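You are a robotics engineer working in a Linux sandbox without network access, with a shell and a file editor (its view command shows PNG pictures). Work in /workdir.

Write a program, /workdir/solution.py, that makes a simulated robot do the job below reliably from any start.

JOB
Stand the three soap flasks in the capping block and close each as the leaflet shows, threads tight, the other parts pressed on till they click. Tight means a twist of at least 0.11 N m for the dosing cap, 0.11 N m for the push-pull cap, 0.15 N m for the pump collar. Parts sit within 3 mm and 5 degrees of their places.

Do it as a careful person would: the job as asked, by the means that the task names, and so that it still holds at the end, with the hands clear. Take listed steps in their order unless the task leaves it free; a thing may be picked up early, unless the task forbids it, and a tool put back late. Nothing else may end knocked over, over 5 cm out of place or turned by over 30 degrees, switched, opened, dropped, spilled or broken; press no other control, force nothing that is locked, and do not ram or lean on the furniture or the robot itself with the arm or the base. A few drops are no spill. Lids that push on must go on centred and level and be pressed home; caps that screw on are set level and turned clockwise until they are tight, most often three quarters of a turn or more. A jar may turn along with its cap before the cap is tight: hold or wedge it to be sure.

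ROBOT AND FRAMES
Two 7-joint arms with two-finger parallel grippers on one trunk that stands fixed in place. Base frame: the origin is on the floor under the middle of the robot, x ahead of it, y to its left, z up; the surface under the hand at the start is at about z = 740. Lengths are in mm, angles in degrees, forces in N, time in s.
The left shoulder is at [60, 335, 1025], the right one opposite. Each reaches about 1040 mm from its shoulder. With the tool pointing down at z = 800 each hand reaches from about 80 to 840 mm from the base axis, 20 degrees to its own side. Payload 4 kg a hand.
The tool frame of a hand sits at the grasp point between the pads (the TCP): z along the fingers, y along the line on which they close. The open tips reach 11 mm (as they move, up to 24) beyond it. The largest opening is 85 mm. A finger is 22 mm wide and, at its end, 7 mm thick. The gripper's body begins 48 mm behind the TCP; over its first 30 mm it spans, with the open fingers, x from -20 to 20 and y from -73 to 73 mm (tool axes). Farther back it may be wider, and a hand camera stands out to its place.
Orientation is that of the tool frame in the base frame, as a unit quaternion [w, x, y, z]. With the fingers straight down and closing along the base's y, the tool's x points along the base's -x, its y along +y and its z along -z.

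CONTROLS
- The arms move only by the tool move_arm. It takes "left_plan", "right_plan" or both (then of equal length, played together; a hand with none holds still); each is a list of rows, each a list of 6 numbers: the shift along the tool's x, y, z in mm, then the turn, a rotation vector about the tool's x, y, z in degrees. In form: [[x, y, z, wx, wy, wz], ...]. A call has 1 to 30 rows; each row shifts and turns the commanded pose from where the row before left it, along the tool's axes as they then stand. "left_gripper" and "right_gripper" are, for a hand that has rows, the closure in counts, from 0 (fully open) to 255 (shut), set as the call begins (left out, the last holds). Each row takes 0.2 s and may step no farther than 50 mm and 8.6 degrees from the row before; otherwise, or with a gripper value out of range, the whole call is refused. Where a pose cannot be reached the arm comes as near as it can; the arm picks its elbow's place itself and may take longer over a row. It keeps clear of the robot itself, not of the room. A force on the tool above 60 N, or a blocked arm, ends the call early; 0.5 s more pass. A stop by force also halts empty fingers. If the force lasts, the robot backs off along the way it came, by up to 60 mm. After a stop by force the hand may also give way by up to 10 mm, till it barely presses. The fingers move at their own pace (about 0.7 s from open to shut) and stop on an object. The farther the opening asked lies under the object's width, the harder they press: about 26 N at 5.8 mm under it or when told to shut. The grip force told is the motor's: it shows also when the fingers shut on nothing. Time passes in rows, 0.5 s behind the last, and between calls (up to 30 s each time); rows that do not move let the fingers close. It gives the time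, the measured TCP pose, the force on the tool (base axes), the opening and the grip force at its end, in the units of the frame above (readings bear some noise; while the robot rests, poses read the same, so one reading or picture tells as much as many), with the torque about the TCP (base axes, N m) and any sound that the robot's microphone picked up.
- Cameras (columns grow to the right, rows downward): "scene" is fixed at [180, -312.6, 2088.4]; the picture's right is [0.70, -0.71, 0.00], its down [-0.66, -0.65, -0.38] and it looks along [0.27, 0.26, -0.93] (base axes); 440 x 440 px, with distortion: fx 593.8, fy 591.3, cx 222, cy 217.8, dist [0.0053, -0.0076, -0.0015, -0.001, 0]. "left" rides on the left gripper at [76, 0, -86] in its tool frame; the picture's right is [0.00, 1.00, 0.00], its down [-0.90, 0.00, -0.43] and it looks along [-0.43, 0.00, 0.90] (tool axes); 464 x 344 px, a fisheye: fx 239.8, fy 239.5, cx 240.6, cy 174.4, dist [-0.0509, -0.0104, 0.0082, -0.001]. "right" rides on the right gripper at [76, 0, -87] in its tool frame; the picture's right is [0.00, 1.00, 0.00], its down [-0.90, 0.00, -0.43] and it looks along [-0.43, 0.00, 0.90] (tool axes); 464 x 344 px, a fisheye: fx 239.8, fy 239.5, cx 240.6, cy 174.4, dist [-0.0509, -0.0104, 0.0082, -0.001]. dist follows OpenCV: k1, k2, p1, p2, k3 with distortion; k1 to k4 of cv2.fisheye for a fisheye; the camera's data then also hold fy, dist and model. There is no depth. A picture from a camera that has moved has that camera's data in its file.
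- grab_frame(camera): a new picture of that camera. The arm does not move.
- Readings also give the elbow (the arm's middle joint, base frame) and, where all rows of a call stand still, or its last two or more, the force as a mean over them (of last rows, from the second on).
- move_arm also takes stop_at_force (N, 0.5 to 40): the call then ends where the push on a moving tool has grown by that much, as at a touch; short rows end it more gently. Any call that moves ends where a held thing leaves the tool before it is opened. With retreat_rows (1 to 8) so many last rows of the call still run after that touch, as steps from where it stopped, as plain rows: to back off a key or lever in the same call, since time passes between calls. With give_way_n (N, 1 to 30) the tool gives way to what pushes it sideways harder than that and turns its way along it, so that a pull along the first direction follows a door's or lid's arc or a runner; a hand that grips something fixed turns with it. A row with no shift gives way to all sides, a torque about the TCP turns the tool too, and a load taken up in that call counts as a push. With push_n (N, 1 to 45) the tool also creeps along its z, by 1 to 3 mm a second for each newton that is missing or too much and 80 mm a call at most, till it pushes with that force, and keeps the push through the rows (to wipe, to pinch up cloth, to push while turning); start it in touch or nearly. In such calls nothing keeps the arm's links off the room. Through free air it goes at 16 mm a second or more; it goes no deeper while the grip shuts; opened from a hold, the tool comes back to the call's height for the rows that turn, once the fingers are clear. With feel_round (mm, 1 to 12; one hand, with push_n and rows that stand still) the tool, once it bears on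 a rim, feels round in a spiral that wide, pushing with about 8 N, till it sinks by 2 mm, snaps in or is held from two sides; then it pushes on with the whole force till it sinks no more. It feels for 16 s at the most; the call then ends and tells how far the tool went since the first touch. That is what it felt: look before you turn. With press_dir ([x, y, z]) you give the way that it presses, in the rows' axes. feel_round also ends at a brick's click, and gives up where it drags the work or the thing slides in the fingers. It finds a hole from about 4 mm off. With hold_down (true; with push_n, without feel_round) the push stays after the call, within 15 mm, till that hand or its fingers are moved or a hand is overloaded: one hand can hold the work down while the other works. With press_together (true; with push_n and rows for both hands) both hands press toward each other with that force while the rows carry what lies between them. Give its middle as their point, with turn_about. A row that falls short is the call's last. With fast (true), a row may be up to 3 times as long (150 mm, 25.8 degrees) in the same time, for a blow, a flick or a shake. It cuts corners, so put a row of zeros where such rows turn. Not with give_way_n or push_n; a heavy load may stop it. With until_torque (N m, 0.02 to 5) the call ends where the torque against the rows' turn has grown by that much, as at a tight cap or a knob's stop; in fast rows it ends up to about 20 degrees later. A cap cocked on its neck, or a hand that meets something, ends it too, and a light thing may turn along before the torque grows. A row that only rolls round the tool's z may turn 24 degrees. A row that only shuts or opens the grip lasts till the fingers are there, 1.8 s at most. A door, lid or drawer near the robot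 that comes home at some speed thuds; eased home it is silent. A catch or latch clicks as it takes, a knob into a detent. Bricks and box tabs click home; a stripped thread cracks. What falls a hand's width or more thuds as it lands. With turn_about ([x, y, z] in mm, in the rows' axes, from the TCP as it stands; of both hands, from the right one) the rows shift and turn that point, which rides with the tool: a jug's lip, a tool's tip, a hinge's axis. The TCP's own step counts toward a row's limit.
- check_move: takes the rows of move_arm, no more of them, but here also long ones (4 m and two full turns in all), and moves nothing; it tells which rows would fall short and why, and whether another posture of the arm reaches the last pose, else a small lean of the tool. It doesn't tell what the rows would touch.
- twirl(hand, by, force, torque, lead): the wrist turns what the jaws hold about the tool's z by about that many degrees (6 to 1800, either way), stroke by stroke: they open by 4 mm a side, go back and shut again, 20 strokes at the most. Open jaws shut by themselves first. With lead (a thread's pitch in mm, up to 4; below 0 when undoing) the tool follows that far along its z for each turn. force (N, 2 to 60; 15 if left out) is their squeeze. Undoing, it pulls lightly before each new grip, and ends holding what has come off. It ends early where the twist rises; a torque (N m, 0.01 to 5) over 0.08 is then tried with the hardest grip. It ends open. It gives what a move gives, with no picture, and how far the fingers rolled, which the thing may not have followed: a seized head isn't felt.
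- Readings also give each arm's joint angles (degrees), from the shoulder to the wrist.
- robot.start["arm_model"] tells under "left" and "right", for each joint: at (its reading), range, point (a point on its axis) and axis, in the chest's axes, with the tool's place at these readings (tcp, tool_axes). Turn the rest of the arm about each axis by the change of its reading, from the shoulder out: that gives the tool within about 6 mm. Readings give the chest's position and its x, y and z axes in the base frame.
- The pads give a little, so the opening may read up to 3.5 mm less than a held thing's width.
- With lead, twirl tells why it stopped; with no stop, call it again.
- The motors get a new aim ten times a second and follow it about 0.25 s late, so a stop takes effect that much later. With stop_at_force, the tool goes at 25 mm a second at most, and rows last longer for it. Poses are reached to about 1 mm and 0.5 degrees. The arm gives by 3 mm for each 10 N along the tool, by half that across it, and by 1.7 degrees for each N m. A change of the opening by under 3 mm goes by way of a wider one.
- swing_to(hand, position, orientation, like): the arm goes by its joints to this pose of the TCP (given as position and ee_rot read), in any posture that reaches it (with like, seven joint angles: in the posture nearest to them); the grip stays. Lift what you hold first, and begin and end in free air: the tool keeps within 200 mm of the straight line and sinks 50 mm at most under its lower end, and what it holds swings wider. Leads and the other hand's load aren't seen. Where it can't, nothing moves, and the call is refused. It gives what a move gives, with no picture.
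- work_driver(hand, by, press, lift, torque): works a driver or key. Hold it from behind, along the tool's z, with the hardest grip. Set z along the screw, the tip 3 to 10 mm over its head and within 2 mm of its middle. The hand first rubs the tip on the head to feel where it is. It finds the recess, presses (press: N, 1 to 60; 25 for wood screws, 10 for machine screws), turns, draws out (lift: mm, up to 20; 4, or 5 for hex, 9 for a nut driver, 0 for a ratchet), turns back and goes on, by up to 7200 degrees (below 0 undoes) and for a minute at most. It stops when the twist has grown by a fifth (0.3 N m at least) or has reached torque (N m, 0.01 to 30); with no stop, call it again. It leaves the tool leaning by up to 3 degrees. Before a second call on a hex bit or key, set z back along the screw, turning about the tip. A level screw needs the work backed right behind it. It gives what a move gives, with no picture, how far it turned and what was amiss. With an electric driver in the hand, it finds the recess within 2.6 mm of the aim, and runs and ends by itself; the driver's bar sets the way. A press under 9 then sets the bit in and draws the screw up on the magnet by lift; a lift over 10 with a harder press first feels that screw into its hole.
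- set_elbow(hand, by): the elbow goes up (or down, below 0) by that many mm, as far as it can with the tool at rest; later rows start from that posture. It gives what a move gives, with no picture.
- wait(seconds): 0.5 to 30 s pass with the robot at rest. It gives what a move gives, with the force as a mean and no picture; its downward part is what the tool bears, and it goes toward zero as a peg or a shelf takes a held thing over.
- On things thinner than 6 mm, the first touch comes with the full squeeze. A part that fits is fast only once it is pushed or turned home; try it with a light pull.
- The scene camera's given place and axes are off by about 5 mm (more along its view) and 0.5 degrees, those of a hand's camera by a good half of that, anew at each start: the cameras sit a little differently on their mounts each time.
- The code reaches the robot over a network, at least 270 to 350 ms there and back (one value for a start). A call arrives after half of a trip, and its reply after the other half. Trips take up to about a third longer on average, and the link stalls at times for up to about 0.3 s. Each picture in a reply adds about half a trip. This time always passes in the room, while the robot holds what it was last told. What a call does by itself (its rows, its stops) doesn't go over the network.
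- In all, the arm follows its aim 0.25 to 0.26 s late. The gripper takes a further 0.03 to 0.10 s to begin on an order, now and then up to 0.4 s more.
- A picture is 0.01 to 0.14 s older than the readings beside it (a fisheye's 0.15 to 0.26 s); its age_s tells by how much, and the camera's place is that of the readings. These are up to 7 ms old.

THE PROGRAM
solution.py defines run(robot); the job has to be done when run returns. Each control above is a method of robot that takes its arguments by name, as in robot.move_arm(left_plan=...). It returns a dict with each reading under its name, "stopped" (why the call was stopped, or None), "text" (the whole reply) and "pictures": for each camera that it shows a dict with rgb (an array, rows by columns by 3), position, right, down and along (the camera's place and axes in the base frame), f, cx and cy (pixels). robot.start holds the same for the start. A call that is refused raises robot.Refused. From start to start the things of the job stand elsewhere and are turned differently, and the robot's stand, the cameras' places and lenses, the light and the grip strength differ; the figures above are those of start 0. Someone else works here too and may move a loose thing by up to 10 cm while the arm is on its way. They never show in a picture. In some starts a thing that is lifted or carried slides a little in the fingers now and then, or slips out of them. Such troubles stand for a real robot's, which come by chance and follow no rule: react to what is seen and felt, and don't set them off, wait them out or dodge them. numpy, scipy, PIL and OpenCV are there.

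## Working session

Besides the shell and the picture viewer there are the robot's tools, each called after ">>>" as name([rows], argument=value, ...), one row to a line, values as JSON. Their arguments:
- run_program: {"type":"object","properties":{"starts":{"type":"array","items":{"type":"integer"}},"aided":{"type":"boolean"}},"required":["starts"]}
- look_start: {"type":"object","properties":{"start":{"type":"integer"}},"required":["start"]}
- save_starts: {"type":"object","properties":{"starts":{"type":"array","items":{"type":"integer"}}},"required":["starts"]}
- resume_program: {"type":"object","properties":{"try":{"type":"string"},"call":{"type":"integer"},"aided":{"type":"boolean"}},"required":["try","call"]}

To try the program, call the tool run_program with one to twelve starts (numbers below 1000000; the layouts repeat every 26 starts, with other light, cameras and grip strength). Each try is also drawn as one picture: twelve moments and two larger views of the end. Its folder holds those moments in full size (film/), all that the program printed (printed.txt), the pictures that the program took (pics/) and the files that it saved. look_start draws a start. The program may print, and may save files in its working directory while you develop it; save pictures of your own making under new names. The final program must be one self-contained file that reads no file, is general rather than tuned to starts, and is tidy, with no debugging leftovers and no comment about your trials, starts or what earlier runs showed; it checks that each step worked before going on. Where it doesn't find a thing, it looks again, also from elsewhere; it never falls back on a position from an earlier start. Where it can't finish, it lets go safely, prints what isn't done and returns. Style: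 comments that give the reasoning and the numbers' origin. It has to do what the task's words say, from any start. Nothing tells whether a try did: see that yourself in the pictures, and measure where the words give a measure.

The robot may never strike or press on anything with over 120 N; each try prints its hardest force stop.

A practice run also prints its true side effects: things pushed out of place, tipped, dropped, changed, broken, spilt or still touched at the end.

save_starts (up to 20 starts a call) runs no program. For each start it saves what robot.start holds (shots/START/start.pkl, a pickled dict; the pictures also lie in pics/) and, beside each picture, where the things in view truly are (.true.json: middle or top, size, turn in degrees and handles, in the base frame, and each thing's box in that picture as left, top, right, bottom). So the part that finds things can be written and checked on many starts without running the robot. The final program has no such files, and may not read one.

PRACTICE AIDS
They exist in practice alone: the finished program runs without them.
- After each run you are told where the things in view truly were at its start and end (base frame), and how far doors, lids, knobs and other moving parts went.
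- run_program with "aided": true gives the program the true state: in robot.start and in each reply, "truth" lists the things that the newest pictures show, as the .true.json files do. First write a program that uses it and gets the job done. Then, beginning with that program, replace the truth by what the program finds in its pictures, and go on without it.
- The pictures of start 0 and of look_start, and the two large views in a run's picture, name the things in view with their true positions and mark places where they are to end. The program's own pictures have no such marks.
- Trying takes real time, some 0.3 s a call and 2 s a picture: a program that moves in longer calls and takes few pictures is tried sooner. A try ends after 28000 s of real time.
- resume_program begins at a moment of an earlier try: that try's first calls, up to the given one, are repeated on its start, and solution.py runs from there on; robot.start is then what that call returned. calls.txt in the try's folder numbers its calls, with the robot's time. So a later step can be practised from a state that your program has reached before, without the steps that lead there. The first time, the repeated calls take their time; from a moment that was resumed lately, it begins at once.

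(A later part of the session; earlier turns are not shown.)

```bash
cd /workdir; cat src/f_plan.py
```

```text
# ---------------------------------------------------------------- planning

# Width between the pads, and the band of heights over the thing's base that has this width.
GRIPS = {'insert': (15.5, 11, 27), 'dosing cap': (36, 0, 38), 'push-pull cap': (30.5, 0, 17), 'nozzle': (18, 0, 17),
         'dust cover': (28, 0, 27), 'pump': (14, 87, 102), 'collar': (32.5, 0, 17), 'pump head': (26, 12, 24),
         **{name: (34, 56, 85) for name in FLASKS}}  # a flask gripped lower would meet the palm with its neck
LEANS = (0, 12, 24, 36, 46, 56, 72, 90, 108, 130)  # between the fingers and the thing's axis
LIFTS = {'pump': 100}  # its dip tube has to leave the holder
SAFE = 20  # clearance wanted on the way through the air


def spins(name):
    """The turns about its axis that leave a thing looking the same."""
    return (0, 180) if name in FLASKS else (0,) if name == 'pump head' else range(0, 360, 15)


def too_flat(fingers, thing):
    """Whether a hand with its fingers this way leans too far: beyond 58 degrees, its connector meets the bench."""
    return -fingers[2] < np.cos(np.radians(58 if thing.p[2] < TABLE + 100 else 75))


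def holds(thing):
    """The ways to grip the thing, as (turn about its axis, width, lower and upper end of the band)."""
    width, low, high = GRIPS[thing.name]
    if thing.name in FLASKS:
        return (0, width, low, high), (90, 52, low, high)
    if thing.name == 'pump head' and thing.tilt > 45:  # its spout is in the way at the disc, so by the stem
        return [(side, 14.6, 0, 14) for side in (73, 107, 253, 287)]
    if thing.name == 'pump head':  # the spout has to pass between the fingers
        return [(angle + end, width, low, high) for angle in (0, -25, 25, -50, 50) for end in (0, 180)]
    if thing.name == 'insert' and thing.tilt > 100:  # its spout is too near the bench, so by the flange
        return (0, 26, 3, 17),
    return (0, width, low, high),


def grasp(name, hold, lean, rests):
    """The thing in the tool frame, gripped so that the pads cover as much of the band as they can.

    rests: pairs of a pose of the thing and the height that the fingers have to stay over there.
    """
    side, width, low, high = hold
    R, reach = tool(side, lean), UP * tip_reach(width)
    out, height = (axis.ravel() for axis in np.mgrid[-26:26.1, low - 10:high + 12])
    tips = np.outer(out, yawed(side)[:, 0]) + np.outer(height, UP)
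    fingers = (np.vstack([corners(*box) for box in finger_boxes(width)]) - reach) @ R.T
    allowed = np.ones(len(tips), bool)
    for thing, floor in rests:
        allowed &= thing.at(tips)[:, 2] + (fingers @ thing.R[2]).min() >= floor
    if low > 10:  # a flange lies under the band
        allowed &= height + (corners((-11, 0, -14), (11, 0, 0)) @ R[2]).min() >= low + 1.5
    if name == 'pump head':
        # The spout, and the rim of the disc if that is not what is gripped, are 3 mm thick about these lines.
        lines = np.vstack([np.linspace([10, 0, 19.5], [32, 0, 19.5], 8)] + [rings((19.5, 9.5))] * (low == 0))
        lines = (lines - tips[:, None]) @ R + reach
        allowed &= np.min([box_distance(lines, *box).min(1) for box in finger_boxes(width)], 0) > 4
    band = (np.outer(np.arange(low + 0.5, high), UP) - tips[:, None]) @ R
    covered = (np.abs(band[..., 0]) < 10) & (band[..., 2] < 0) & (band[..., 2] > -36)
    length = covered.sum(1)
    off_middle = np.abs(np.sum(band[..., 0] * covered, 1)) / np.maximum(length, 1)
    score = np.where(allowed & (length >= 4), np.minimum(length, 26) - 0.3 * off_middle + 0.02 * height, 0)
    best = np.argmax(score)
    if score[best] <= 0:
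        return None, 0
    return Thing(name, reach - tips[best] @ R, R.T), length[best]


def headroom(held, thing):
    """How far the hand has to rise from its grasp till the fingertips are 25 mm over the thing."""
    p, R = hand_for(held, thing)
    return thing.top + 25 - (p[2] + 23 * R[2, 2] - 11 * abs(R[2, 0]))


def dragged(thing, stroke):
    """The thing after fingertips on it have made that stroke. Where it rolls under them, it follows only half the way."""
    across = unit(np.cross(UP, thing.R[:, 2])) * (thing.lies and thing.name not in (*FLASKS, 'pump head'))
    return thing.moved(thing.p + stroke - across * (stroke @ across) / 2)


class Choice:
    """A posture for gripping a thing, with the opening that there is room for and the posture above it."""

    def __init__(self, cost, thing, posture, above, opening):
        self.cost, self.thing, self.posture, self.above, self.opening = cost, thing, posture, above, opening


class Plan:
    def __init__(self, cost, arm, held, width, pick, place):
        self.cost, self.arm, self.held, self.width, self.pick, self.place = cost, arm, held, width, pick, place


def cheapest(plans):
    return min(filter(None, plans), key=lambda plan: plan.cost, default=None)


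class Planner:
    def __init__(self, scene, arms):
        self.scene, self.arms = scene, arms

    def posture(self, arm, p, R):
        # Each arm leaves the far side of the bench to the other, which is parked there.
        posture = arm.posture_for(p, R, SIDE_WALL + arm.side * self.scene['block'].p[1])
        if posture and arm.side * (p[1] - MIDDLE) > -250 and np.hypot(*(posture.wrist - self.other(arm).park)[:2]) > 200:
            return posture
        return None

    def other(self, arm):
        return self.arms[arm is self.arms[0]]

    def room(self, posture, opening, skip=(), held=None):
        return self.scene.gap(*posture.spheres(opening, held), skip)

    def finger_room(self, posture, *openings):
        """The least room that the empty hand has while it goes from one opening to another."""
        return min(self.room(posture, opening) for opening in np.linspace(*openings, 4))

    def strain(self, arm, posture, roll):
        """Cost of a posture: a stretched arm, a twisted or back-bent wrist, the last joint's roll to it, and mishaps there."""
        stretch, q = np.linalg.norm(posture.wrist - arm.shoulder) - 660, posture.q
        mishaps = sum(np.abs(q - shunned).max() < 20 for shunned in arm.shunned)
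        return 0.08 * max(stretch, 0) + 0.02 * abs(q[4]) + 3 * (q[5] < 0) + 0.015 * abs(q[6] - roll) + 6 * mishaps

    def choose(self, arm, held, width, options, roll, lift):
        """The best way to have the hand on the thing in one of its poses, given as (cost, thing).

        With a width of 0 the fingers stay shut.
        """
        reachable = []
        for cost, thing in options:
            p, R = hand_for(held, thing)
            if too_flat(R[:, 2], thing) or abs(R[2, 1]) > 0.28:  # one finger may be lower than the other by 16 degrees
                continue
            posture = self.posture(arm, p, R)
            above = posture and self.posture(arm, p + UP * max(headroom(held, thing), lift), R)
            if above and abs(above.q[6] - posture.q[6]) < 90:
                reachable.append((cost + self.strain(arm, above, roll) + 15 * abs(R[2, 1]), thing, posture, above))
        best = None
        for cost, thing, posture, above in sorted(reachable, key=lambda option: option[0]):
            if best and cost >= best.cost:
                break
            for gap, extra in ((7, 0), (3.5, 4), (2, 10)) if width else ((0, 0),):  # gap between each pad and the thing
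                room = self.room(posture, width + 2 * gap, [thing.name])
                total = cost + extra + 2 * max(8 - room, 0)
                if room > 1 and (not best or total < best.cost):
                    best = Choice(total, thing, posture, above, width + 2 * gap)
        return best

    def carry(self, cost, held, width, starts, goals, lift):
        """The best plan that takes the thing from one of the starts to one of the goals in this grasp, or None."""
        plans = []
        for arm in self.arms:
            pick = self.choose(arm, held, width, starts, arm.q[6], LIFTS.get(held.name, 0))
            place = pick and self.choose(arm, held, width, goals, pick.posture.q[6], lift)
            plans.append(place and Plan(cost + pick.cost + place.cost + 2 * arm.parked, arm, held, width, pick, place))
        return cheapest(plans)

    def transfer(self, thing, goals, lift, rock=0):
        """The best grasp that takes the thing to one of the goals, given as (cost, thing), or None.

        rock: by how much the pads may be askew to the thing, which they then tip as they close.
        """
        name, best = thing.name, None
        level = 0 if thing.tilt < 3 or len(spins(name)) < 3 else heading(thing.R[2])  # makes the closing line level
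        starts = [(0, thing.moved(R=thing.R @ yawed(level + spin))) for spin in spins(name)]
        if rock:
            starts = [(0, start.nudged(np.r_[0, 0, 0, start.R[:, 0] * angle])) for _, start in starts for angle in (rock, -rock)]
        for lean, sign, hold, higher in product(LEANS, (1, -1), holds(thing), (0, 7)):
            side, width = hold[:2]
            slant = max(abs(goals[0][1].tilt - lean), abs(thing.tilt - lean))
            cost = 0.2 * slant + 2 * (sign < 0) + higher + 0.05 * abs(wrap(2 * side))
            if (best and cost >= best.cost) or (lean == 0 and sign < 0):
                continue
            # The start and the goal in which the hand points down most steeply set the depth of the grasp.
            along = tool(side, sign * lean)[:, 2]
            start, goal = (min(options, key=lambda option: option[1].R[2] @ along)[1] for options in (starts, goals))
            if too_flat(start.R @ along, start) or too_flat(goal.R @ along, goal):
                continue
            margin = 3.5 if thing.tilt < 3 else 2
            # On its seat, the pump head stands 13 mm over the collar.
            base = goal.bottom - 13 * (name == 'pump head' and goal.bottom > TABLE + 50)
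            held, length = grasp(name, hold, sign * lean, [(start, thing.bottom + margin + higher), (goal, base + margin)])
            if held:
                best = cheapest([best, self.carry(cost + 0.5 * max(12 - length, 0), held, width, starts, goals, lift)])
        return best

    def by_its_ends(self, cup, goals):
        """The plan that takes a lying cup between its ends, for when its sides are hard to get at, or None."""
        starts, goals = ([(cost, pose.moved(R=pose.R @ yawed(spin))) for cost, pose in poses for spin in spins(cup.name)]
                         for poses in ([(0, cup)], goals))
        # The fingertips end 9 mm over the floor, so that the hand can lean by 40 degrees.
        length, depth = cup.shape.height, cup.shape.girth - 9
        grasps = [Thing(cup.name, [0, end * length / 2, tip_reach(length) - depth], turn([90 * end, 0, 0])) for end in (1, -1)]
        return cheapest(self.carry(8, held, length, starts, goals, 30) for held in grasps)

    def to_seat(self, thing):
        """The plan that takes the thing straight to its seat. One that lies or leans is stood up first, if that can be done."""
        seat = self.scene.seat(thing.name)
        if thing.tilt < 4 or thing.name in ('pump', 'pump head'):
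            goals = [(0, seat.moved(R=seat.R @ yawed(spin))) for spin in spins(thing.name)]
            if thing.name == 'pump head' and thing.tilt > 4:  # it may go on askew and be turned there
                goals = [(0.05 * abs(spin), seat.moved(R=seat.R @ yawed(spin))) for spin in range(-180, 180, 20)]
            return self.transfer(thing, goals, self.scene.entry(thing.name) + 30)
        return None

    def aside(self, thing):
        """The plan that stands the thing in a free place, or else lays it there so that it can be stood up."""
        stand, lie = self.stand_goals(thing), self.lie_goals(thing)
        if thing.name == 'pump':
            return self.transfer(thing, lie, 30) if thing.tilt > 30 else None
        if thing.tilt < 30:
            return self.transfer(thing, stand, 30) or self.transfer(thing, stand, 30, rock=14)
        if 100 < thing.tilt < 135:
            # The hand cannot turn it all the way, but from 20 degrees off, half of what would topple it, it rights itself.
            stand = [(cost, goal.moved(R=goal.R @ turn([0, off, 0])).resting(TABLE)) for cost, goal in stand for off in (20, -20)]
        level = abs(thing.tilt - 90) < 5 and thing.name in (*CUPS, 'push-pull cap')
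        return self.transfer(thing, stand, 30) or cheapest([self.transfer(thing, lie, 30), level and self.by_its_ends(thing, lie)])

    def touch(self, thing, stroke):
        """The plan that sets the shut fingertips on the thing's top, with room for a level stroke from there."""
        plans, shape = [], thing.shape
        top = thing.middle + 0.3 * shape.girth * unit(stroke) + UP * (shape.girth if thing.lies else shape.height / 2)
        poses = [Thing(thing.name, top - UP * shape.height, yawed(yaw)) for yaw in range(0, 360, 15)]
        for lean, arm in product((0, 12, -12, 24, -24, 36, 46, 56), self.arms):
            R = tool(0, lean)
            edge = np.array([-11 * np.sign(round(R[2, 0], 3)), 0, tip_reach(0)])  # the tips' lowest edge
            held = Thing(thing.name, edge - shape.height * R[2], R.T)
            roomy = [(0, pose) for pose in poses
                     if not stroke.any() or self.choose(arm, held, 0, [(0, pose.moved(pose.p + stroke))], 0, 0)]
            choice = self.choose(arm, held, 0, roomy, arm.q[6], 0)
            plans.append(choice and Plan(choice.cost + 0.3 * abs(lean) + 4 * arm.parked, arm, held, 0, choice, None))
        return cheapest(plans)

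    def ways_out(self, thing):
        """Up to eight different strokes that would drag the thing over its floor to where the fingers have more room."""
        others, floor, width = self.scene.screens(thing), self.scene.floor(thing.middle), 2 * thing.shape.girth + 6
        body = thing.at(thing.shape.points[::3])
        body[:, 2] = np.maximum(body[:, 2], floor + 5)
        fingers = np.vstack([surface(*box, 11) for box in finger_boxes(width)]) - UP * tip_reach(width)
        yaws = heading(thing.R[:, 2]) + np.arange(0, 180, 90 if thing.lies else 15)
        hands = np.array([fingers @ tool(yaw).T for yaw in yaws]) + UP * (floor + 4)

        def distance(X):
            return np.min([other.distance(X) for other in others] + [self.scene.wall_distance(X)], 0)

        options, least = [], min(distance(body).min(), 1) - 0.5
        for angle in range(0, 360, 15):
            for length in range(4, 41, 2):
                stroke = yawed(angle) @ [length, 0, 0]
                if distance(body + stroke).min() < least or self.scene.floor(thing.middle + 1.2 * stroke) != floor:
                    break
                end = dragged(thing, stroke).middle * [1, 1, 0]
                # Beyond 700 mm from a shoulder, the arm can no longer lean the hand as it likes.
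                far = min(np.hypot(*(end - arm.shoulder)[:2]) for arm in self.arms) - 700
                options.append((0.1 * length + 0.3 * max(far, 0) - min(distance(hands + end).min(1).max(), 10), stroke))
        strokes = []
        for _, stroke in sorted(options, key=lambda option: option[0]):
            if all(np.linalg.norm(stroke - other) > 14 for other in strokes):
                strokes.append(stroke)
        return strokes[:8]

    def way_out(self, thing):
        """The stroke after which the thing can be gripped, or else the longest of the three most promising."""
        strokes = [stroke for stroke in self.ways_out(thing) if self.touch(thing, stroke)]
        if not strokes:
            raise Impasse(f'the {thing.name} is stuck where it cannot be gripped')
        return next((stroke for stroke in strokes if self.aside(dragged(thing, stroke))), max(strokes[:3], key=np.linalg.norm))

    def hemmed_in(self):
        """Rehearse the steps; returns the first part near the block that would be hard to grip when its turn comes."""
        future = Planner(self.scene.copy(), self.arms)
        for name in ORDER:
            if name in self.scene.mounted:
                continue
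            if name in PARTS and self.scene['block'].distance(self.scene[name].middle) < 120:
                plan = future.to_seat(self.scene[name])
                if not plan or plan.pick.cost + 0.2 * angle_between(plan.pick.posture.R[:, 2], -UP) > 14:
                    return name
            future.scene.things[name] = future.scene.seat(name)
            future.scene.mounted.append(name)
        return None

    def arcs(self, arm, held, width, cap):
        """Turns of the hand about the cap's axis, 8 degrees apart and clockwise, each with the number that may follow."""
        postures, stack = [], self.scene.stack(cap)
        for i in range(45):
            p, R = hand_for(held, cap.moved(R=yawed(-8 * i) @ cap.R))
            posture = self.posture(arm, p + UP * headroom(held, cap), R) and self.posture(arm, p, R)
            postures.append(posture if posture and self.room(posture, width + 12, stack) > 4 else None)
        counts = []
        for first in range(45):
            run = list(takewhile(bool, postures[first:] + postures[:first]))
            steps = [abs(b.q[6] - a.q[6]) < 40 for a, b in zip(run, run[1:])]  # the last joint cannot pass its end
            counts.append(len(list(takewhile(bool, steps))))
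        return postures, counts

    def strokes(self, cap):
        """The arm, the grasp and the first posture for the longest strokes on a cap, and their rows."""
        width, options = GRIPS[cap.name][0], []
        for lean, arm in product((0, 12, 24, 36), self.arms):
            held, _ = grasp(cap.name, (0, *GRIPS[cap.name]), lean, [(cap, cap.p[2] + 3.5)])
            postures, counts = self.arcs(arm, held, width, cap)
            first = int(np.argmax(counts))
            rows = min(counts[first] - 3, 24)  # three rows are kept back for the last tightening
            if rows >= 3:
                first = (first + (counts[first] - 3 - rows) // 2) % 45
                options.append((100 / rows + 0.15 * lean + 2 * arm.parked, arm, held, postures[first], rows))
        if not options:
            raise Impasse(f'there is no room to turn the {cap.name}')
        return min(options, key=lambda option: option[0])[1:]

    def free_spots(self, thing, count=3):
        """Places on the bench within easy reach of both arms, with room for the fingers all round."""
        grid = np.array([[x, y, TABLE + 8] for x in range(400, 561, 20) for y in range(-140, 221, 20)], float)
        room = np.min([other.distance(grid) for other in self.scene.others(thing.name)], 0)
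        need = 45 + thing.shape.height / 2
        cost = np.maximum(need - room, 0) + 0.03 * np.linalg.norm(grid - thing.p, axis=1) + 0.04 * np.abs(grid[:, 0] - 470)
        spots = []
        for _ in range(count):
            best = np.argmin(cost)
            spots.append((0.3 * cost[best], np.r_[grid[best, :2], TABLE]))
            cost[np.linalg.norm(grid - grid[best], axis=1) < 70] = np.inf
        return spots

    def stand_goals(self, thing):
        if thing.name == 'pump':  # it stands only in its holder
            return [(0, thing.moved(self.scene['tube'].p + 3 * UP, yawed(yaw))) for yaw in range(0, 360, 20)]
        # A pump head is best stood with its spout to the robot, as it is to end.
        return [(cost + 0.05 * abs(yaw - 180) * (thing.name == 'pump head'), thing.moved(p, yawed(yaw)))
                for cost, p in self.free_spots(thing) for yaw in range(0, 360, 20)]

    def lie_goals(self, thing):
        """Lying with its top to the robot, from where a hand that leans back can stand it up."""
        attitudes = LYING[thing.name]
        if thing.name != 'pump head':  # laid level, it tips on to its resting side by itself
            attitudes = sorted({(90, roll + end) for _, roll in attitudes for end in (0, 180)})
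        poses = [(cost + 0.1 * abs(yaw - 180), p, yawed(yaw) @ turn([0, tilt, 0]) @ yawed(roll))
                 for cost, p in self.free_spots(thing) for yaw in range(140, 221, 20) for tilt, roll in attitudes]
        return [(cost, thing.moved(p - R[:, 2] * thing.shape.height / 2, R).resting(TABLE)) for cost, p, R in poses]

    def viewpoint(self, target, direction, distance):
        """An arm and a posture that see the target from about this direction, above the fingers in the picture."""
        options = []
        for arm, yaw, lean in product(self.arms, range(0, 360, 15), (-40, -25, -10, 5, 25, 45)):
            R = tool(yaw, lean)
            sight = R @ unit(np.array([-0.2, 0, 1]))
            posture = self.posture(arm, target - distance * sight - R @ CAMERA, R)
            if posture:
                cost = 0.4 * angle_between(-sight, direction) + self.strain(arm, posture, arm.q[6]) + 6 * arm.parked
                options.append((cost, arm, posture, sight))
        for _, arm, posture, sight in sorted(options, key=lambda option: option[0]):
            line = target - np.outer(np.arange(35, distance, 8), sight)
            screens = [thing for thing in self.scene.others() if thing.distance(target) > 10]
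            if self.finger_room(posture, 0, 85) > SAFE and all(thing.distance(line).min() > 0 for thing in screens):
                return arm, posture
        raise Trouble('there is no place to look from')

    def swing_room(self, arm, start, end):
        """By how much a swing between two sets of joint angles keeps the clearance that it should."""
        count = int(np.max(np.abs(end - start) * [3, 3, 2, 2, 1.5, 1.5, 0.7]) / 6) + 2  # steps of about 20 mm
        postures = [arm.posture_at(q) for q in np.linspace(start, end, count)]
        skip = [arm.held.name] if arm.held else []
        rooms = [self.room(posture, arm.opening, skip, arm.held) for posture in postures]
        # Close to its ends a swing cannot have more room than they have.
        steps = np.arange(count)
        spare = np.min(rooms - np.minimum(SAFE, np.minimum(rooms[0] + 2 * steps, rooms[-1] + 2 * steps[::-1]) - 2))
        if arm.held and arm.held.name in FLASKS:  # an open flask should not tip on the way, which counts as 5 mm missing
            tilts = [angle_between(posture.R @ arm.held.R[:, 2], UP) for posture in postures]
            if max(tilts) > max(tilts[0], tilts[-1]) + 15:
                return min(spare, 0) - 5
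        return spare

    def raised(self, arm, p, R, height):
        """The pose lifted to that height, and drawn towards the shoulder as far as the arm needs."""
        inward = unit((arm.shoulder - p) * [1, 1, 0])
        postures = (self.posture(arm, np.r_[p[:2], height] + back * inward, R) for back in (0, 25, 50, 100, 150))
        return next(filter(None, postures), None) if height > p[2] + 10 else None

    def route(self, arm, goal):
        """Postures that lead to the goal clear of everything: as low as may be, so that nothing can fall far."""
        known = {}

        def room(start, end):
            if (start, end) not in known:
                known[start, end] = self.swing_room(arm, arm.exact(start) if start else arm.q, arm.exact(end))
            return known[start, end]

        def routes():
            yield [goal]
            for height in range(860, 1150, 40):
                up, over = self.raised(arm, arm.p, arm.R, height), self.raised(arm, goal.p, goal.R, height)
                yield from ([*vias, goal] for vias in ([up], [over], [up, over]) if all(vias))
            # Where a wall is in the way of the wrist's turn, the hand turns over the middle of the bench. The
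            # shoulder alone lifts it at both ends, since the wrist might flip on the way straight up.
            for lift, y in product((12, 24), (150, 0)):
                up, over = (arm.posture_at(q - lift * np.eye(7)[1]) for q in (arm.q, arm.exact(goal)))
                turns = [self.posture(arm, np.array([500, MIDDLE + y * arm.side, 1020]), R) for R in (arm.R, goal.R)]
                for vias in (turns[:1], turns[1:], turns):
                    yield [up, *filter(None, vias), over, goal]

        best = -12, None  # a route with less than half of the wanted clearance will not do
        for route in routes():
            least = 0
            for start, end in zip([None] + route, route):
                least = min(least, room(start, end))
                if least <= best[0]:
                    break
            if least >= 0:
                return route
            best = max(best, (least, route), key=lambda option: option[0])
        if best[1] is None:
            raise Trouble('there is no clear way for the arm')
        return best[1]
```

```bash
cd /workdir; sed -n 1,290p src/g_job.py
```

```text
# ---------------------------------------------------------------- the job

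PRESSED = ('insert', 'nozzle', 'dust cover', 'pump head')
TIGHT = {'dosing cap': 0.11, 'push-pull cap': 0.11, 'collar': 0.15}  # from the task
LEAD = 4.0  # pitch of the threads
FLASK_WEIGHT = 1.6  # as the wrist feels it; a part weighs next to nothing
PLAY = 5.5  # a flask turns along by this much, to the walls of its pocket; turning back as far centres it again
# Sideways offsets to try in turn where a thing meets a rim; a part goes on from about 2 mm off.
PROBES = [np.zeros(3)] + [yawed(a) @ [r, 0, 0] for r, first in ((1.6, 0), (3.0, 45)) for a in range(first, 360, 90)]
# Poses as (TCP, yaw, lean) from which the cameras see the whole bench from all sides, above the leaflet's top.
SURVEY = {'left': [((560, 250, 1050), 0, -15), ((640, 200, 1060), 90, 0), ((620, 280, 1070), 180, 0), ((630, 290, 1060), 270, 0)],
          'right': [((570, -290, 1050), 0, -12), ((660, -230, 1060), 270, 0), ((620, -130, 1070), 180, 0), ((630, -130, 1060), 90, 0)]}
ELSEWHERE = ((0, 0), (-110, 70), (10, -110))  # shifts of those poses, ahead and outward, for a further look
PATIENCE = 10  # mishaps in one step after which the job is given up


class Job:
    def __init__(self, robot):
        self.arms = [Arm(robot, 'left'), Arm(robot, 'right')]
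        self.scene = Scene()
        self.planner = Planner(self.scene, self.arms)
        self.done = []  # names of the steps that are finished and checked
        self.handled = None  # name of the thing that a hand last reached for
        self.heading_for = None  # the arm that last set out for a posture, and that posture
        self.unsure = []  # names of the things that need a closer look
        self.missed = {}  # name -> the place where a hand last did not see the thing
        self.turned = 0.0  # how far the cap that is being screwed on has been turned

    # ---- moving

    def reach(self, arm, p, R):
        posture = self.planner.posture(arm, p, R)
        if posture is None:
            raise Trouble('a place is out of reach')
        return posture

    def park_posture(self, arm):
        postures = (arm.posture_for(arm.park, tool(yaw)) for yaw in range(0, 360, 15))
        return min(filter(None, postures), key=lambda posture: abs(posture.q[6] - arm.q[6]))

    def park(self, arm):
        if not arm.parked:
            for via in self.planner.route(arm, self.park_posture(arm)):
                arm.swing(via)
            arm.parked = True

    def travel(self, arm, posture, opening=None):
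        """Take the hand to the posture, with the other one out of the way. An empty hand may be given an opening."""
        self.park(self.planner.other(arm))
        if opening is not None and abs(arm.opening - opening) > 1.5:
            for _ in range(4):
                if self.planner.finger_room(arm.posture_at(arm.q), arm.opening, opening) > 8:
                    break
                arm.rise(30)
            arm.set_opening(opening)
        self.heading_for = arm, posture
        for via in self.planner.route(arm, posture):
            arm.swing(via)

    # ---- looking

    def overview(self, ahead, outward):
        """Pictures of the whole bench by both hands."""
        views = []
        for arm in self.arms:
            postures = [arm.posture_for(np.add(p, [ahead, outward * arm.side, 0.0]), tool(yaw, lean))
                        for p, yaw, lean in SURVEY[arm.name]]
            arm.set_opening(85)
            own = []
            for posture in sorted(filter(None, postures), key=lambda posture: -posture.q[6] * np.sign(arm.q[6])):
                arm.swing(posture)
                own.append(arm.look())
            arm.swing(self.park_posture(arm))
            arm.parked = True
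            if not self.scene.things:
                balance(arm.camera, own)
            views += own
        return views

    def survey(self):
        """Find everything, from more places if anything is missing."""
        for arm in self.arms:
            arm.rise(max(1050 - arm.p[2], 1))
        views = []
        for shift in ELSEWHERE:
            views += self.overview(*shift)
            self.scene.survey(views)
            missing = [thing.name for thing in self.scene.others('leaflet', *ON_BOARD) if thing.match < FOUND]
            if not missing:
                break
        else:
            raise Impasse(f'nowhere to be seen: {", ".join(missing)}')
        self.unsure = [name for name in ORDER if self.scene.doubtful(self.scene[name])]

    def search(self):
        """Look over the bench again after something was not as expected."""
        for arm in self.arms:
            self.park(arm)
        views = []
        for shift in ELSEWHERE:
            views += self.overview(*shift)
            moved = self.scene.refresh(views, self.handled)
            for name in moved:
                thing = self.scene[name]
                # A cup that has been dropped may stand on its head, which only a close look tells.
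                if thing.match > 0.15 and (name in CUPS or self.scene.doubtful(thing) or self.scene.over_seat(name)):
                    self.examine(name)
            missing = [name for name in moved if self.scene[name].match < FOUND]
            if not missing:
                self.scene.ruled_out.clear()
                return
            self.scene.ruled_out += [self.scene[name] for name in missing]
        raise Impasse(f'nowhere to be seen: {", ".join(missing)}')

    def close_ups(self, thing, directions):
        views = []
        for direction in directions:
            arm, posture = self.planner.viewpoint(thing.middle, direction, 180 + thing.shape.height)
            self.travel(arm, posture, 85)
            views.append(arm.look())
        return views

    def examine(self, name):
        """Look at a thing from above and from three sides; if it lies, two of them are its ends."""
        thing = self.scene[name]
        first = heading(thing.R[:, 2]) if thing.lies else 90
        sides = sorted((first, first + 180, first + 90 * np.sign(wrap(first))), key=lambda angle: angle % 360)
        self.scene.refine(name, self.close_ups(thing, [yawed(angle) @ [1, 0, 0.8] for angle in sides] + [UP]))

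    # ---- picking and placing

    def sight(self, plan):
        """Bring the hand over the thing and look. Returns its pose, turned about its axis as the plan has it."""
        arm, pick, name = plan.arm, plan.pick, plan.held.name
        self.handled = name
        self.travel(arm, pick.above, pick.opening)
        view = arm.look()
        was, now = self.scene[name], self.scene.track(name, [view])
        for thing in self.scene.vanished(view) + [was] * (now is None):
            # A thing that a search has found again where it was missed merely does not show from here.
            if np.linalg.norm(thing.middle - self.missed.get(thing.name, 0)) > 4:
                self.missed[thing.name] = thing.middle
                raise Trouble(f'the {thing.name} is not where it was')
        now = now or was
        # One view is less exact than a survey, but more exact than the place where a hand let go.
        trust = 0.8 if name in self.scene.set_down else 0.4
        return pick.thing.nudged(trust * np.r_[now.middle - was.middle, turn_vector(now.R @ was.R.T)])

    def take_hold(self, arm, held, width, thing):
        """From above, go down round the thing and grip it."""
        p, R = hand_for(held, thing)
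        clear = headroom(held, thing)
        arm.swing(self.reach(arm, p + UP * (clear - 15), R))
        if arm.slide(p, step=4, stop_at_force=5):
            arm.rise(clear)
            raise Trouble(f'the fingers met something on the way down to the {thing.name}')
        self.grip(arm, held, width)

    def pick(self, plan):
        thing = self.sight(plan)
        self.take_hold(plan.arm, plan.held, plan.width, thing)
        if self.caught(plan.arm):
            plan.arm.clicked = True
            raise Trouble(f'the {thing.name} holds fast on its flask')
        plan.arm.rise(max(headroom(plan.held, thing), LIFTS.get(thing.name, 0)))

    def grip(self, arm, held, width):
        off = (arm.aim[0] - arm.p) @ arm.R * [1, 0, 1]  # the pads centre it between them, but not along them
        arm.set_opening(0)
        if abs(arm.opening - width) > 3.5:  # the pads give by that much at most, says the task
            reading = arm.opening
            arm.release(max(width, reading) + 8)
            arm.rise(60)
            raise Trouble(f'the fingers closed to {reading:.0f} mm, which is not the {held.name}')
        arm.held = held.moved(held.p + off)

    def caught(self, arm):
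        """Lift a part that is over its seat a little. If the flask comes along, set both back and tell so.

        A cap catches the thread as soon as it is set on, and one that has slid in the fingers does so unnoticed.
        """
        name = arm.held.name
        if name in FLASKS or np.hypot(*(arm.load().middle - self.scene.seat(name).middle)[:2]) > 15:
            return False
        arm.rise(8)
        if arm.weigh() < FLASK_WEIGHT / 2:
            return False
        arm.bear_down(16, 4)
        flask, _, rest, _ = SEATS[name]
        arm.felt_at(self.scene[flask].p[2] + rest)
        return True

    def let_go(self, arm, opening):
        held, thing = arm.held, arm.load()
        self.scene[thing.name] = thing
        arm.release(opening)
        if thing.name == 'pump head':  # its disc may overhang the fingers
            arm.slide(arm.aim[0] - 20 * arm.R[:, 2])
        arm.rise(headroom(held, thing))

    def set_down(self, arm, place, caution=0):
        """Put the held thing on the bench, or the pump into its holder, by touch; with caution, from that much higher."""
        thing = place.thing
        height = 30 + (LIFTS.get(thing.name, 0) if thing.tilt < 30 else 0)
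        p, R = hand_for(arm.held, thing)
        self.travel(arm, self.reach(arm, p + UP * (height + caution), R))
        if caution and arm.slide(p + UP * height, step=4, stop_at_force=5):
            raise Impasse(f'something is in the way under the {thing.name}')
        if not arm.bear_down(height + 12, 4):  # it has slid less far than was assumed
            arm.bear_down(thing.top - thing.bottom, 4)
        arm.felt_at(thing.p[2])
        self.let_go(arm, place.opening)
        self.scene[thing.name] = thing
        self.scene.set_down.add(thing.name)

    def put_down(self, arm):
        """After a mishap, set what the hand holds on a free place, as it is gripped."""
        load, planner = arm.load(), self.planner
        # Where the fingers would be too near the bench, the thing has to drop the last few millimetres.
        for drop, goals in product((0, 8), (planner.stand_goals(load), planner.lie_goals(load))):
            goals = [(cost, goal.moved(goal.p + drop * UP)) for cost, goal in goals]
            place = planner.choose(arm, arm.held, max(arm.opening, GRIPS[load.name][0]), goals, arm.q[6], 90)
            if place:
                return self.set_down(arm, place, caution=60)
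        raise Trouble(f'there is no place to set the {load.name} down')

    def put_aside(self, name):
        """Take the thing to a free place, standing if that can be done. Tells False if it cannot be gripped."""
        plan, tilt = self.planner.aside(self.scene[name]), self.scene[name].tilt
        if plan:
            self.pick(plan)
            self.set_down(plan.arm, plan.place)
            if tilt > 4:  # it was turned in the air, so it may have toppled
                self.examine(name)
        return bool(plan)

    def fingertips_on(self, thing, depth, stroke=np.zeros(3)):
        """Touch the thing's top, which may lie lower by that depth, with the shut fingers. Returns the arm and the height felt."""
        plan = self.planner.touch(thing, stroke)
        if plan is None:
            raise Impasse(f'there is no room to touch the {thing.name}')
        arm, touch = plan.arm, plan.pick.posture
        self.travel(arm, plan.pick.above, 0)
        arm.swing(self.reach(arm, touch.p + UP * 14, touch.R))
        if not arm.bear_down(22 + depth, 3):
            arm.rise(35)
            raise Trouble(f'the fingertips do not feel the {thing.name}')
        return arm, plan.pick.thing.top + arm.p[2] - touch.p[2]

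    def drag(self, name):
        """Draw a thing that cannot be gripped to where it has more room."""
        thing = self.scene[name]
        stroke, self.handled = self.planner.way_out(thing), name
        arm, _ = self.fingertips_on(thing, 0, stroke)
        arm.slide(arm.aim[0] + stroke, step=1.5, push_n=5, press_dir=(-UP @ arm.aim[1]).tolist())
        arm.aim = arm.p, arm.R
        arm.rise(45)
        self.scene[name] = dragged(thing, stroke)
        self.examine(name)

    def make_room(self, name):
        """Change something so that the thing, or its seat, can be got at."""
        thing, seat = self.scene[name], self.scene.seat(name)
        # A thing that stands free already gains nothing by being moved, so then its seat is what is hemmed in.
        free = thing.tilt < 4 and any(np.linalg.norm(p - thing.p) < 15 for _, p in self.planner.free_spots(thing))
        if not free and self.put_aside(name):
            return
        spot = (seat if free else thing).middle
        for other in sorted(self.scene.loose(), key=lambda other: other.distance(spot)):
            if other.name != name and other.distance(spot) < (120 if other.name in FLASKS else 50) and self.put_aside(other.name):
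                return
        self.drag(name)

    def fetch(self, name):
        """Get the thing into a hand, in a grasp that suits its seat; it is set down and gripped anew as needed."""
        for _ in range(8):
            plan = self.planner.to_seat(self.scene[name])
            if plan:
                self.pick(plan)
                return plan
            self.make_room(name)
        raise Impasse(f'the {name} could not be gripped as it has to be')

    def clear_block(self):
        """Parts that the flasks would hem in, once they stand in the block, are moved away while there is room."""
        for _ in range(10):
            name = self.planner.hemmed_in()
            if name is None:
                return
```

```bash
cd /workdir; sed -n 291,560p src/g_job.py; cat dev/t8.py dev/sub.py dev/chk.py
```

```text
            self.make_room(name)

    def set_on(self, arm, seat):
        """Lower the held thing on to its seat by touch, trying a little to each side where it meets a rim."""
        name, entry = seat.name, self.scene.entry(seat.name)
        miss, rest = (entry, 0) if name in FLASKS else np.subtract(SEATS[name][1:3], SEATS[name][3])
        p, R = hand_for(arm.held, seat)
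        self.travel(arm, self.reach(arm, p + UP * (entry + 30), R))
        # A flask can slide far before the fingers lose it; its bottom then arrives that much earlier.
        hover, inside = (entry + 25, entry - 5) if name in FLASKS else (entry + SAG, (miss + rest) / 2)

        def height():
            return arm.p[2] - p[2]

        for probe in PROBES:
            arm.swing(self.reach(arm, p + probe + UP * hover, R))
            # A light touch does not tip the thing in the fingers. At each stop the hand gives way sideways,
            # so going on from there follows a lead-in. Nozzle and head rest too near their miss for a touch to tell.
            for _ in range(5 if miss - rest > 5 else 0):
                before = height()
                arm.bear_down(before - rest + 8, 6 if name in FLASKS else 4)
                if arm.clicked or height() < rest + 3 or height() > before - 1:
                    break
            if name in PRESSED and not arm.clicked and (height() < inside or miss - rest <= 5):
                # The fingers hold about 15 N along the pads; the arm gives by 12 mm under that.
                arm.bear_down(height() + 12, 14)
            if arm.clicked or height() < min(inside, miss - 5.5) or self.caught(arm):
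                return
            arm.rise(hover - height())
        raise Trouble(f'the {name} would not go on')

    def press_home(self, name):
        """Press a part that sits on its seat with the fingertips, which can push harder than they can hold."""
        seat, (_, miss, rest, home) = self.scene.seat(name), SEATS[name]
        part = self.scene[name] = Thing(name, seat.p + UP * (miss - home), yawed(heading(self.scene[name].R[:, 0])))
        arm, top = self.fingertips_on(part, miss - home)
        spot, level = arm.p, top - seat.top < rest - home + 6
        # The arm gives by up to 1 mm for each newton, partly sideways, so each stage takes back the last one's drift.
        for _ in range(12 if level else 0):
            if arm.slide(arm.aim[0] + (spot - arm.p) * [1, 1, 0] - UP * 4, step=2.5) or arm.clicked or arm.force[2] > 36:
                break
        arm.slide(spot + UP * 25)
        if level and not arm.clicked:  # it may have been home already; if it is not, it stands 3 mm proud or more
            arm, top = self.fingertips_on(part, miss - home)
            arm.rise(25)
            arm.clicked = abs(top - seat.top) < 1.5
        if not arm.clicked:
            raise Trouble(f'the {name} does not click')
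        return arm

    # ---- turning

    def twist(self, arm, angle, step, still=0, **options):
        """Turn the held thing clockwise about its axis, following a thread down; returns the angle turned."""
        axis, (p, R), before = arm.load().p, arm.aim, arm.R
        angles = np.linspace(0, angle, int(np.ceil(abs(angle) / step)) + 1)[1:]
        poses = [(axis + yawed(-a) @ (p - axis) - UP * LEAD * a / 360, yawed(-a) @ R) for a in angles]
        arm.follow(poses + poses[-1:] * still, **options)
        return angle / 2 + float(wrap(heading(before[:, 1]) - heading(arm.R[:, 1]) - angle / 2))

    def resistance(self, arm):
        """The torque that the held thing puts up against a clockwise turn about its axis."""
        return arm.torque[2] + np.cross(arm.p - arm.load().p, arm.force)[2] / 1000

    def tighten(self, arm, name):
        """Turn on in small steps with the torque read at rest. Tells whether it rose well over the limit."""
        torques = [0, 0]
        for _ in range(10):
            self.turned += self.twist(arm, 2, 1, still=2)
            torques.append(self.resistance(arm))
            if torques[-1] > 2 * TIGHT[name] or min(torques[-3:]) > 1.25 * TIGHT[name]:
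                return True
        return False

    def regrip(self, last, cap, arm, held, start):
        """Grip the cap at the start of a stroke. `last` is the arm that has just let go of it, if any."""
        width, p_start = GRIPS[cap.name][0], cap.p - start.R @ held.p
        if arm is last and abs(arm.R[2, 2] - start.R[2, 2]) < 0.01:
            back = (heading(start.R[:, 1]) - heading(arm.R[:, 1]) + 20) % 360 - 20
            (p, R), angles = arm.aim, np.linspace(0, back, int(abs(back) / 8) + 2)[1:]
            arm.follow([(cap.p + yawed(a) @ (p - cap.p), yawed(a) @ R) for a in angles])
            arm.swing(self.reach(arm, p_start, start.R))
            self.grip(arm, held, width)
        else:
            if last:
                last.rise(headroom(held, cap))
            self.travel(arm, self.reach(arm, p_start + UP * headroom(held, cap), start.R), width + 12)
            self.take_hold(arm, held, width, cap.moved(R=start.R @ held.R))

    def screw(self, arm, name):
        """Screw the cap down, stroke by stroke. `arm` is the one that holds it on its thread, if any."""
        width, home = GRIPS[name][0], self.scene.seat(name).p[2]
        rest = home + SEATS[name][2] - SEATS[name][3]
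        rows = min(self.planner.arcs(arm, arm.held, width, arm.load())[1][0] - 3, 24) if arm else 0
        strokes = None
        while self.turned < 800:  # the threads are one and a half turns long
            if rows > 0:
                before = self.turned
                self.turned += self.twist(arm, 8 * rows, 8, until_torque=0.15)
                if arm.stopped and self.tighten(arm, name):
                    self.twist(arm, -PLAY, 2, still=1)
                    if self.turned < 270:  # the task's three quarters of a turn
                        self.turned += self.twist(arm, before - self.turned - 15, 8)
                        if self.turned < 0:  # turned back off the thread, so it lifts off
                            self.scene.mounted.remove(name)
                        raise Trouble(f'the {name} binds before it is down')
                    return self.let_go(arm, width + 12)
            cap = arm.load() if arm else self.scene[name]
            cap = self.scene[name] = Thing(name, np.r_[cap.p[:2], max(rest - LEAD * self.turned / 360, home)])
            if arm:
                arm.release(width + 12)
            strokes = strokes or self.planner.strokes(cap)
            self.regrip(arm, cap, *strokes[:3])
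            arm, rows = strokes[0], strokes[3]
        self.scene.mounted.remove(name)  # it has missed the thread, so it lifts off
        raise Trouble(f'the {name} does not get tight')

    def aim_spout(self, arm):
        """Turn the pump head, which is free on its stem, till its spout points as the leaflet shows."""
        name = 'pump head'
        for _ in range(4):
            head = self.confirm(arm, name)
            error = float(wrap(heading(head.R[:, 0]) - heading(self.scene.seat(name).R[:, 0])))
            if abs(error) < 2.5:  # half of what the task allows
                return
            head = self.scene[name] = self.scene[name].moved(R=head.R)
            angle, play = np.clip(error, -60, 60), PLAY * np.sign(error)
            plan = self.planner.transfer(head, [(0, head.nudged(np.r_[0, 0, 0, 0, 0, -angle - play]))], 0)
            if plan is None:
                break
            arm = plan.arm
            self.travel(arm, plan.pick.above, plan.pick.opening)
            self.take_hold(arm, plan.held, plan.width, head)
            self.twist(arm, angle + play, 3)
            self.twist(arm, -play, 2, still=1)
            self.let_go(arm, plan.pick.opening)
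        raise Trouble('the spout does not point the right way')

    # ---- the steps

    def confirm(self, arm, name):
        """The thing as it is seen on its seat, from where the hand is or else from above and from the front."""
        for close in (False, True) if arm else (True,):
            thing = self.scene[name]
            views = self.close_ups(thing, [UP, yawed(180) @ [1, 0, 1]]) if close else [arm.look()]
            self.scene[name] = self.scene.aimed(views, thing)
            seen = self.scene.track(name, views)
            if seen:
                return seen
        self.scene.mounted.remove(name)
        raise Trouble(f'the {name} is not seen on its seat')

    @property
    def clicked(self):
        return any(arm.clicked for arm in self.arms)

    def begin_anew(self):
        self.turned = 0.0
        for arm in self.arms:
            arm.clicked = False

    def mount(self, name):
        """One step of the leaflet. After a mishap it goes on from whatever state the thing is in."""
        arm, scene = None, self.scene
        if name not in scene.mounted:
            if not scene.on_seat(name):
                self.begin_anew()
                if name in FLASKS:
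                    self.clear_block()
                plan = self.fetch(name)
                arm = plan.arm
                self.set_on(arm, plan.place.thing)
            scene.mounted.append(name)
        if name in TIGHT:
            self.screw(arm, name)
        elif arm:
            self.let_go(arm, plan.place.opening)
        if name in PRESSED and not self.clicked:
            arm = self.press_home(name)
        scene[name] = scene[name].moved(np.r_[scene[name].p[:2], scene.seat(name).p[2]])
        if name == 'pump head':
            self.aim_spout(arm)
        elif name not in TIGHT:  # for a cap, the torque and the number of turns are the proof
            self.confirm(arm, name)

    def free_hands(self):
        """Take the hands up out of whatever they are at, and empty them."""
        for arm in self.arms:
            if arm.held and (arm.clicked or arm.held.name in self.scene.mounted or self.caught(arm)):
                self.let_go(arm, arm.opening + 12)
            elif arm.held:
                arm.rise(max(self.scene.top_under(arm.load()) - arm.load().bottom, 0) + SAG + 5)
                self.put_down(arm)
            elif not arm.parked and arm.p[2] < 950:  # higher than that it is clear of the closed flasks
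                arm.rise(30)

    def recover(self, name):
        if self.heading_for:
            arm, posture = self.heading_for
            arm.shunned.append(posture.q)
        self.free_hands()
        if name in self.scene.mounted:
            self.examine(name)
            part = self.scene[name]
            # A part that sits askew or has not clicked is taken off, to be set on afresh.
            if part.match < SEEN or part.tilt > 4 or (name in PRESSED and not self.clicked):
                self.scene.mounted.remove(name)
                if part.match > SEEN and self.put_aside(name):
                    return
        self.search()

    def step(self, name):
        """Mount the thing, and after each mishap put things right and try again. Tells whether it is done."""
        self.begin_anew()
        patience = PATIENCE
        while patience > 0:
            try:
                if patience < PATIENCE:
                    self.recover(name)
                while self.unsure:
                    self.examine(self.unsure.pop())
                self.mount(name)
                return True
            except Trouble as trouble:
                print(f'{name}: {trouble}')
                patience -= trouble.weight
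        return False

    def do(self):
        self.survey()
        for name in takewhile(self.step, ORDER):
            self.done.append(name)

    def withdraw(self):
        """Leave nothing in the fingers and take the hands clear."""
        try:
            self.free_hands()
        except Trouble:
            for arm in self.arms:
                if arm.held:  # lower it on to whatever is under it
                    arm.bear_down(arm.load().bottom - TABLE + 10, 4)
                    self.let_go(arm, arm.opening + 12)
        if self.scene.things:  # before that, the hands are still up where they look from
            for arm in self.arms:
                self.park(arm)


def run(robot):
    job = Job(robot)
    for stage in (job.do, job.withdraw):
        try:
            stage()
        except (Trouble, robot.Refused) as trouble:
            print(trouble)
    undone = [name for name in ORDER if name not in job.done]
    print(f'Not done: {", ".join(undone)}.' if undone else 'The three flasks stand in the block and are closed.')
from looks import *
from multiprocessing import Pool
def one(a):
    run,s=a;out=[]
    for g in examined(run,s):
        name=g[0]['name']
        if name not in FLASKS or len(g)<3: continue
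        S=g[-1]['S'];views=[l['view'] for l in g];T={}
        for l in g: T.update(l['truth'])
        tr=T.get(name)
        t0=time.time();S.refine(name,views);t=S[name];t1=time.time()
        f=fit(t,views,(15,15,15,20,20,20),S.screens(t),(6,3,1.5,0))
        e=lambda x:(np.array(tr['centre'])-x.middle).round(1)
        out.append(f"{run}/{s} {g[0]['n']} true t{tr['tilt']} | fit t{t.tilt:.0f} {e(t)} m{t.match:.2f} lean{int(S.may_lean(t))} | free t{f.tilt:.0f} {e(f)} m{f.match:.2f} {t1-t0:.0f}s")
    return out
if __name__=='__main__':
    for r in Pool(2).imap(one,[('037',131),('037',130),('037',139),('036',24),('032',2),('033',122),('027',13)]): print('\n'.join(r),flush=True)
def sub(f,*pairs):
    f='/workdir/src/'+f+'.py';s=open(f).read()
    for a,b in pairs:
        if isinstance(a,tuple):
            i=s.index(a[0]);j=s.index(a[1],i) if a[1] else len(s);s=s[:i]+b+s[j:]
        else:
            assert a in s,(f,a);s=s.replace(a,b)
    open(f,'w').write(s)
"judge a run from its traces: troubles, clicks, torques"
import sys,glob,re
for run in sys.argv[1:]:
    for f in sorted(glob.glob(f'/workdir/runs/{run}_start*/trace.txt'),key=lambda f:int(f.split('start')[1].split('/')[0])):
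        L=open(f).read().split('\n');s=f.split('start')[1].split('/')[0]
        tq=[];last=None
        for l in L:
            if 'TORQUE' in l: last=l.split()[-1]
            if 'MOUNT' in l and last: tq.append(last);last=None
        fmax=max(abs(float(x)) for l in L for m in re.findall(r' F \[(.*?)\]',l) for x in m.split(','))
        print(s,'snaps',sum('snap' in l for l in L),'torques',tq,'probes',sum('rise<set_on' in l for l in L),'press',sum('fingertips_on<press' in l for l in L),'refused',sum('REFUSED' in l for l in L),'posture',sum('POSTURE' in l for l in L),'Fmax',fmax,'sounds',set(re.findall(r'thud|crack|click',' '.join(l for l in L if 'PRINT' not in l))),L[-2].split('END')[-1])
```

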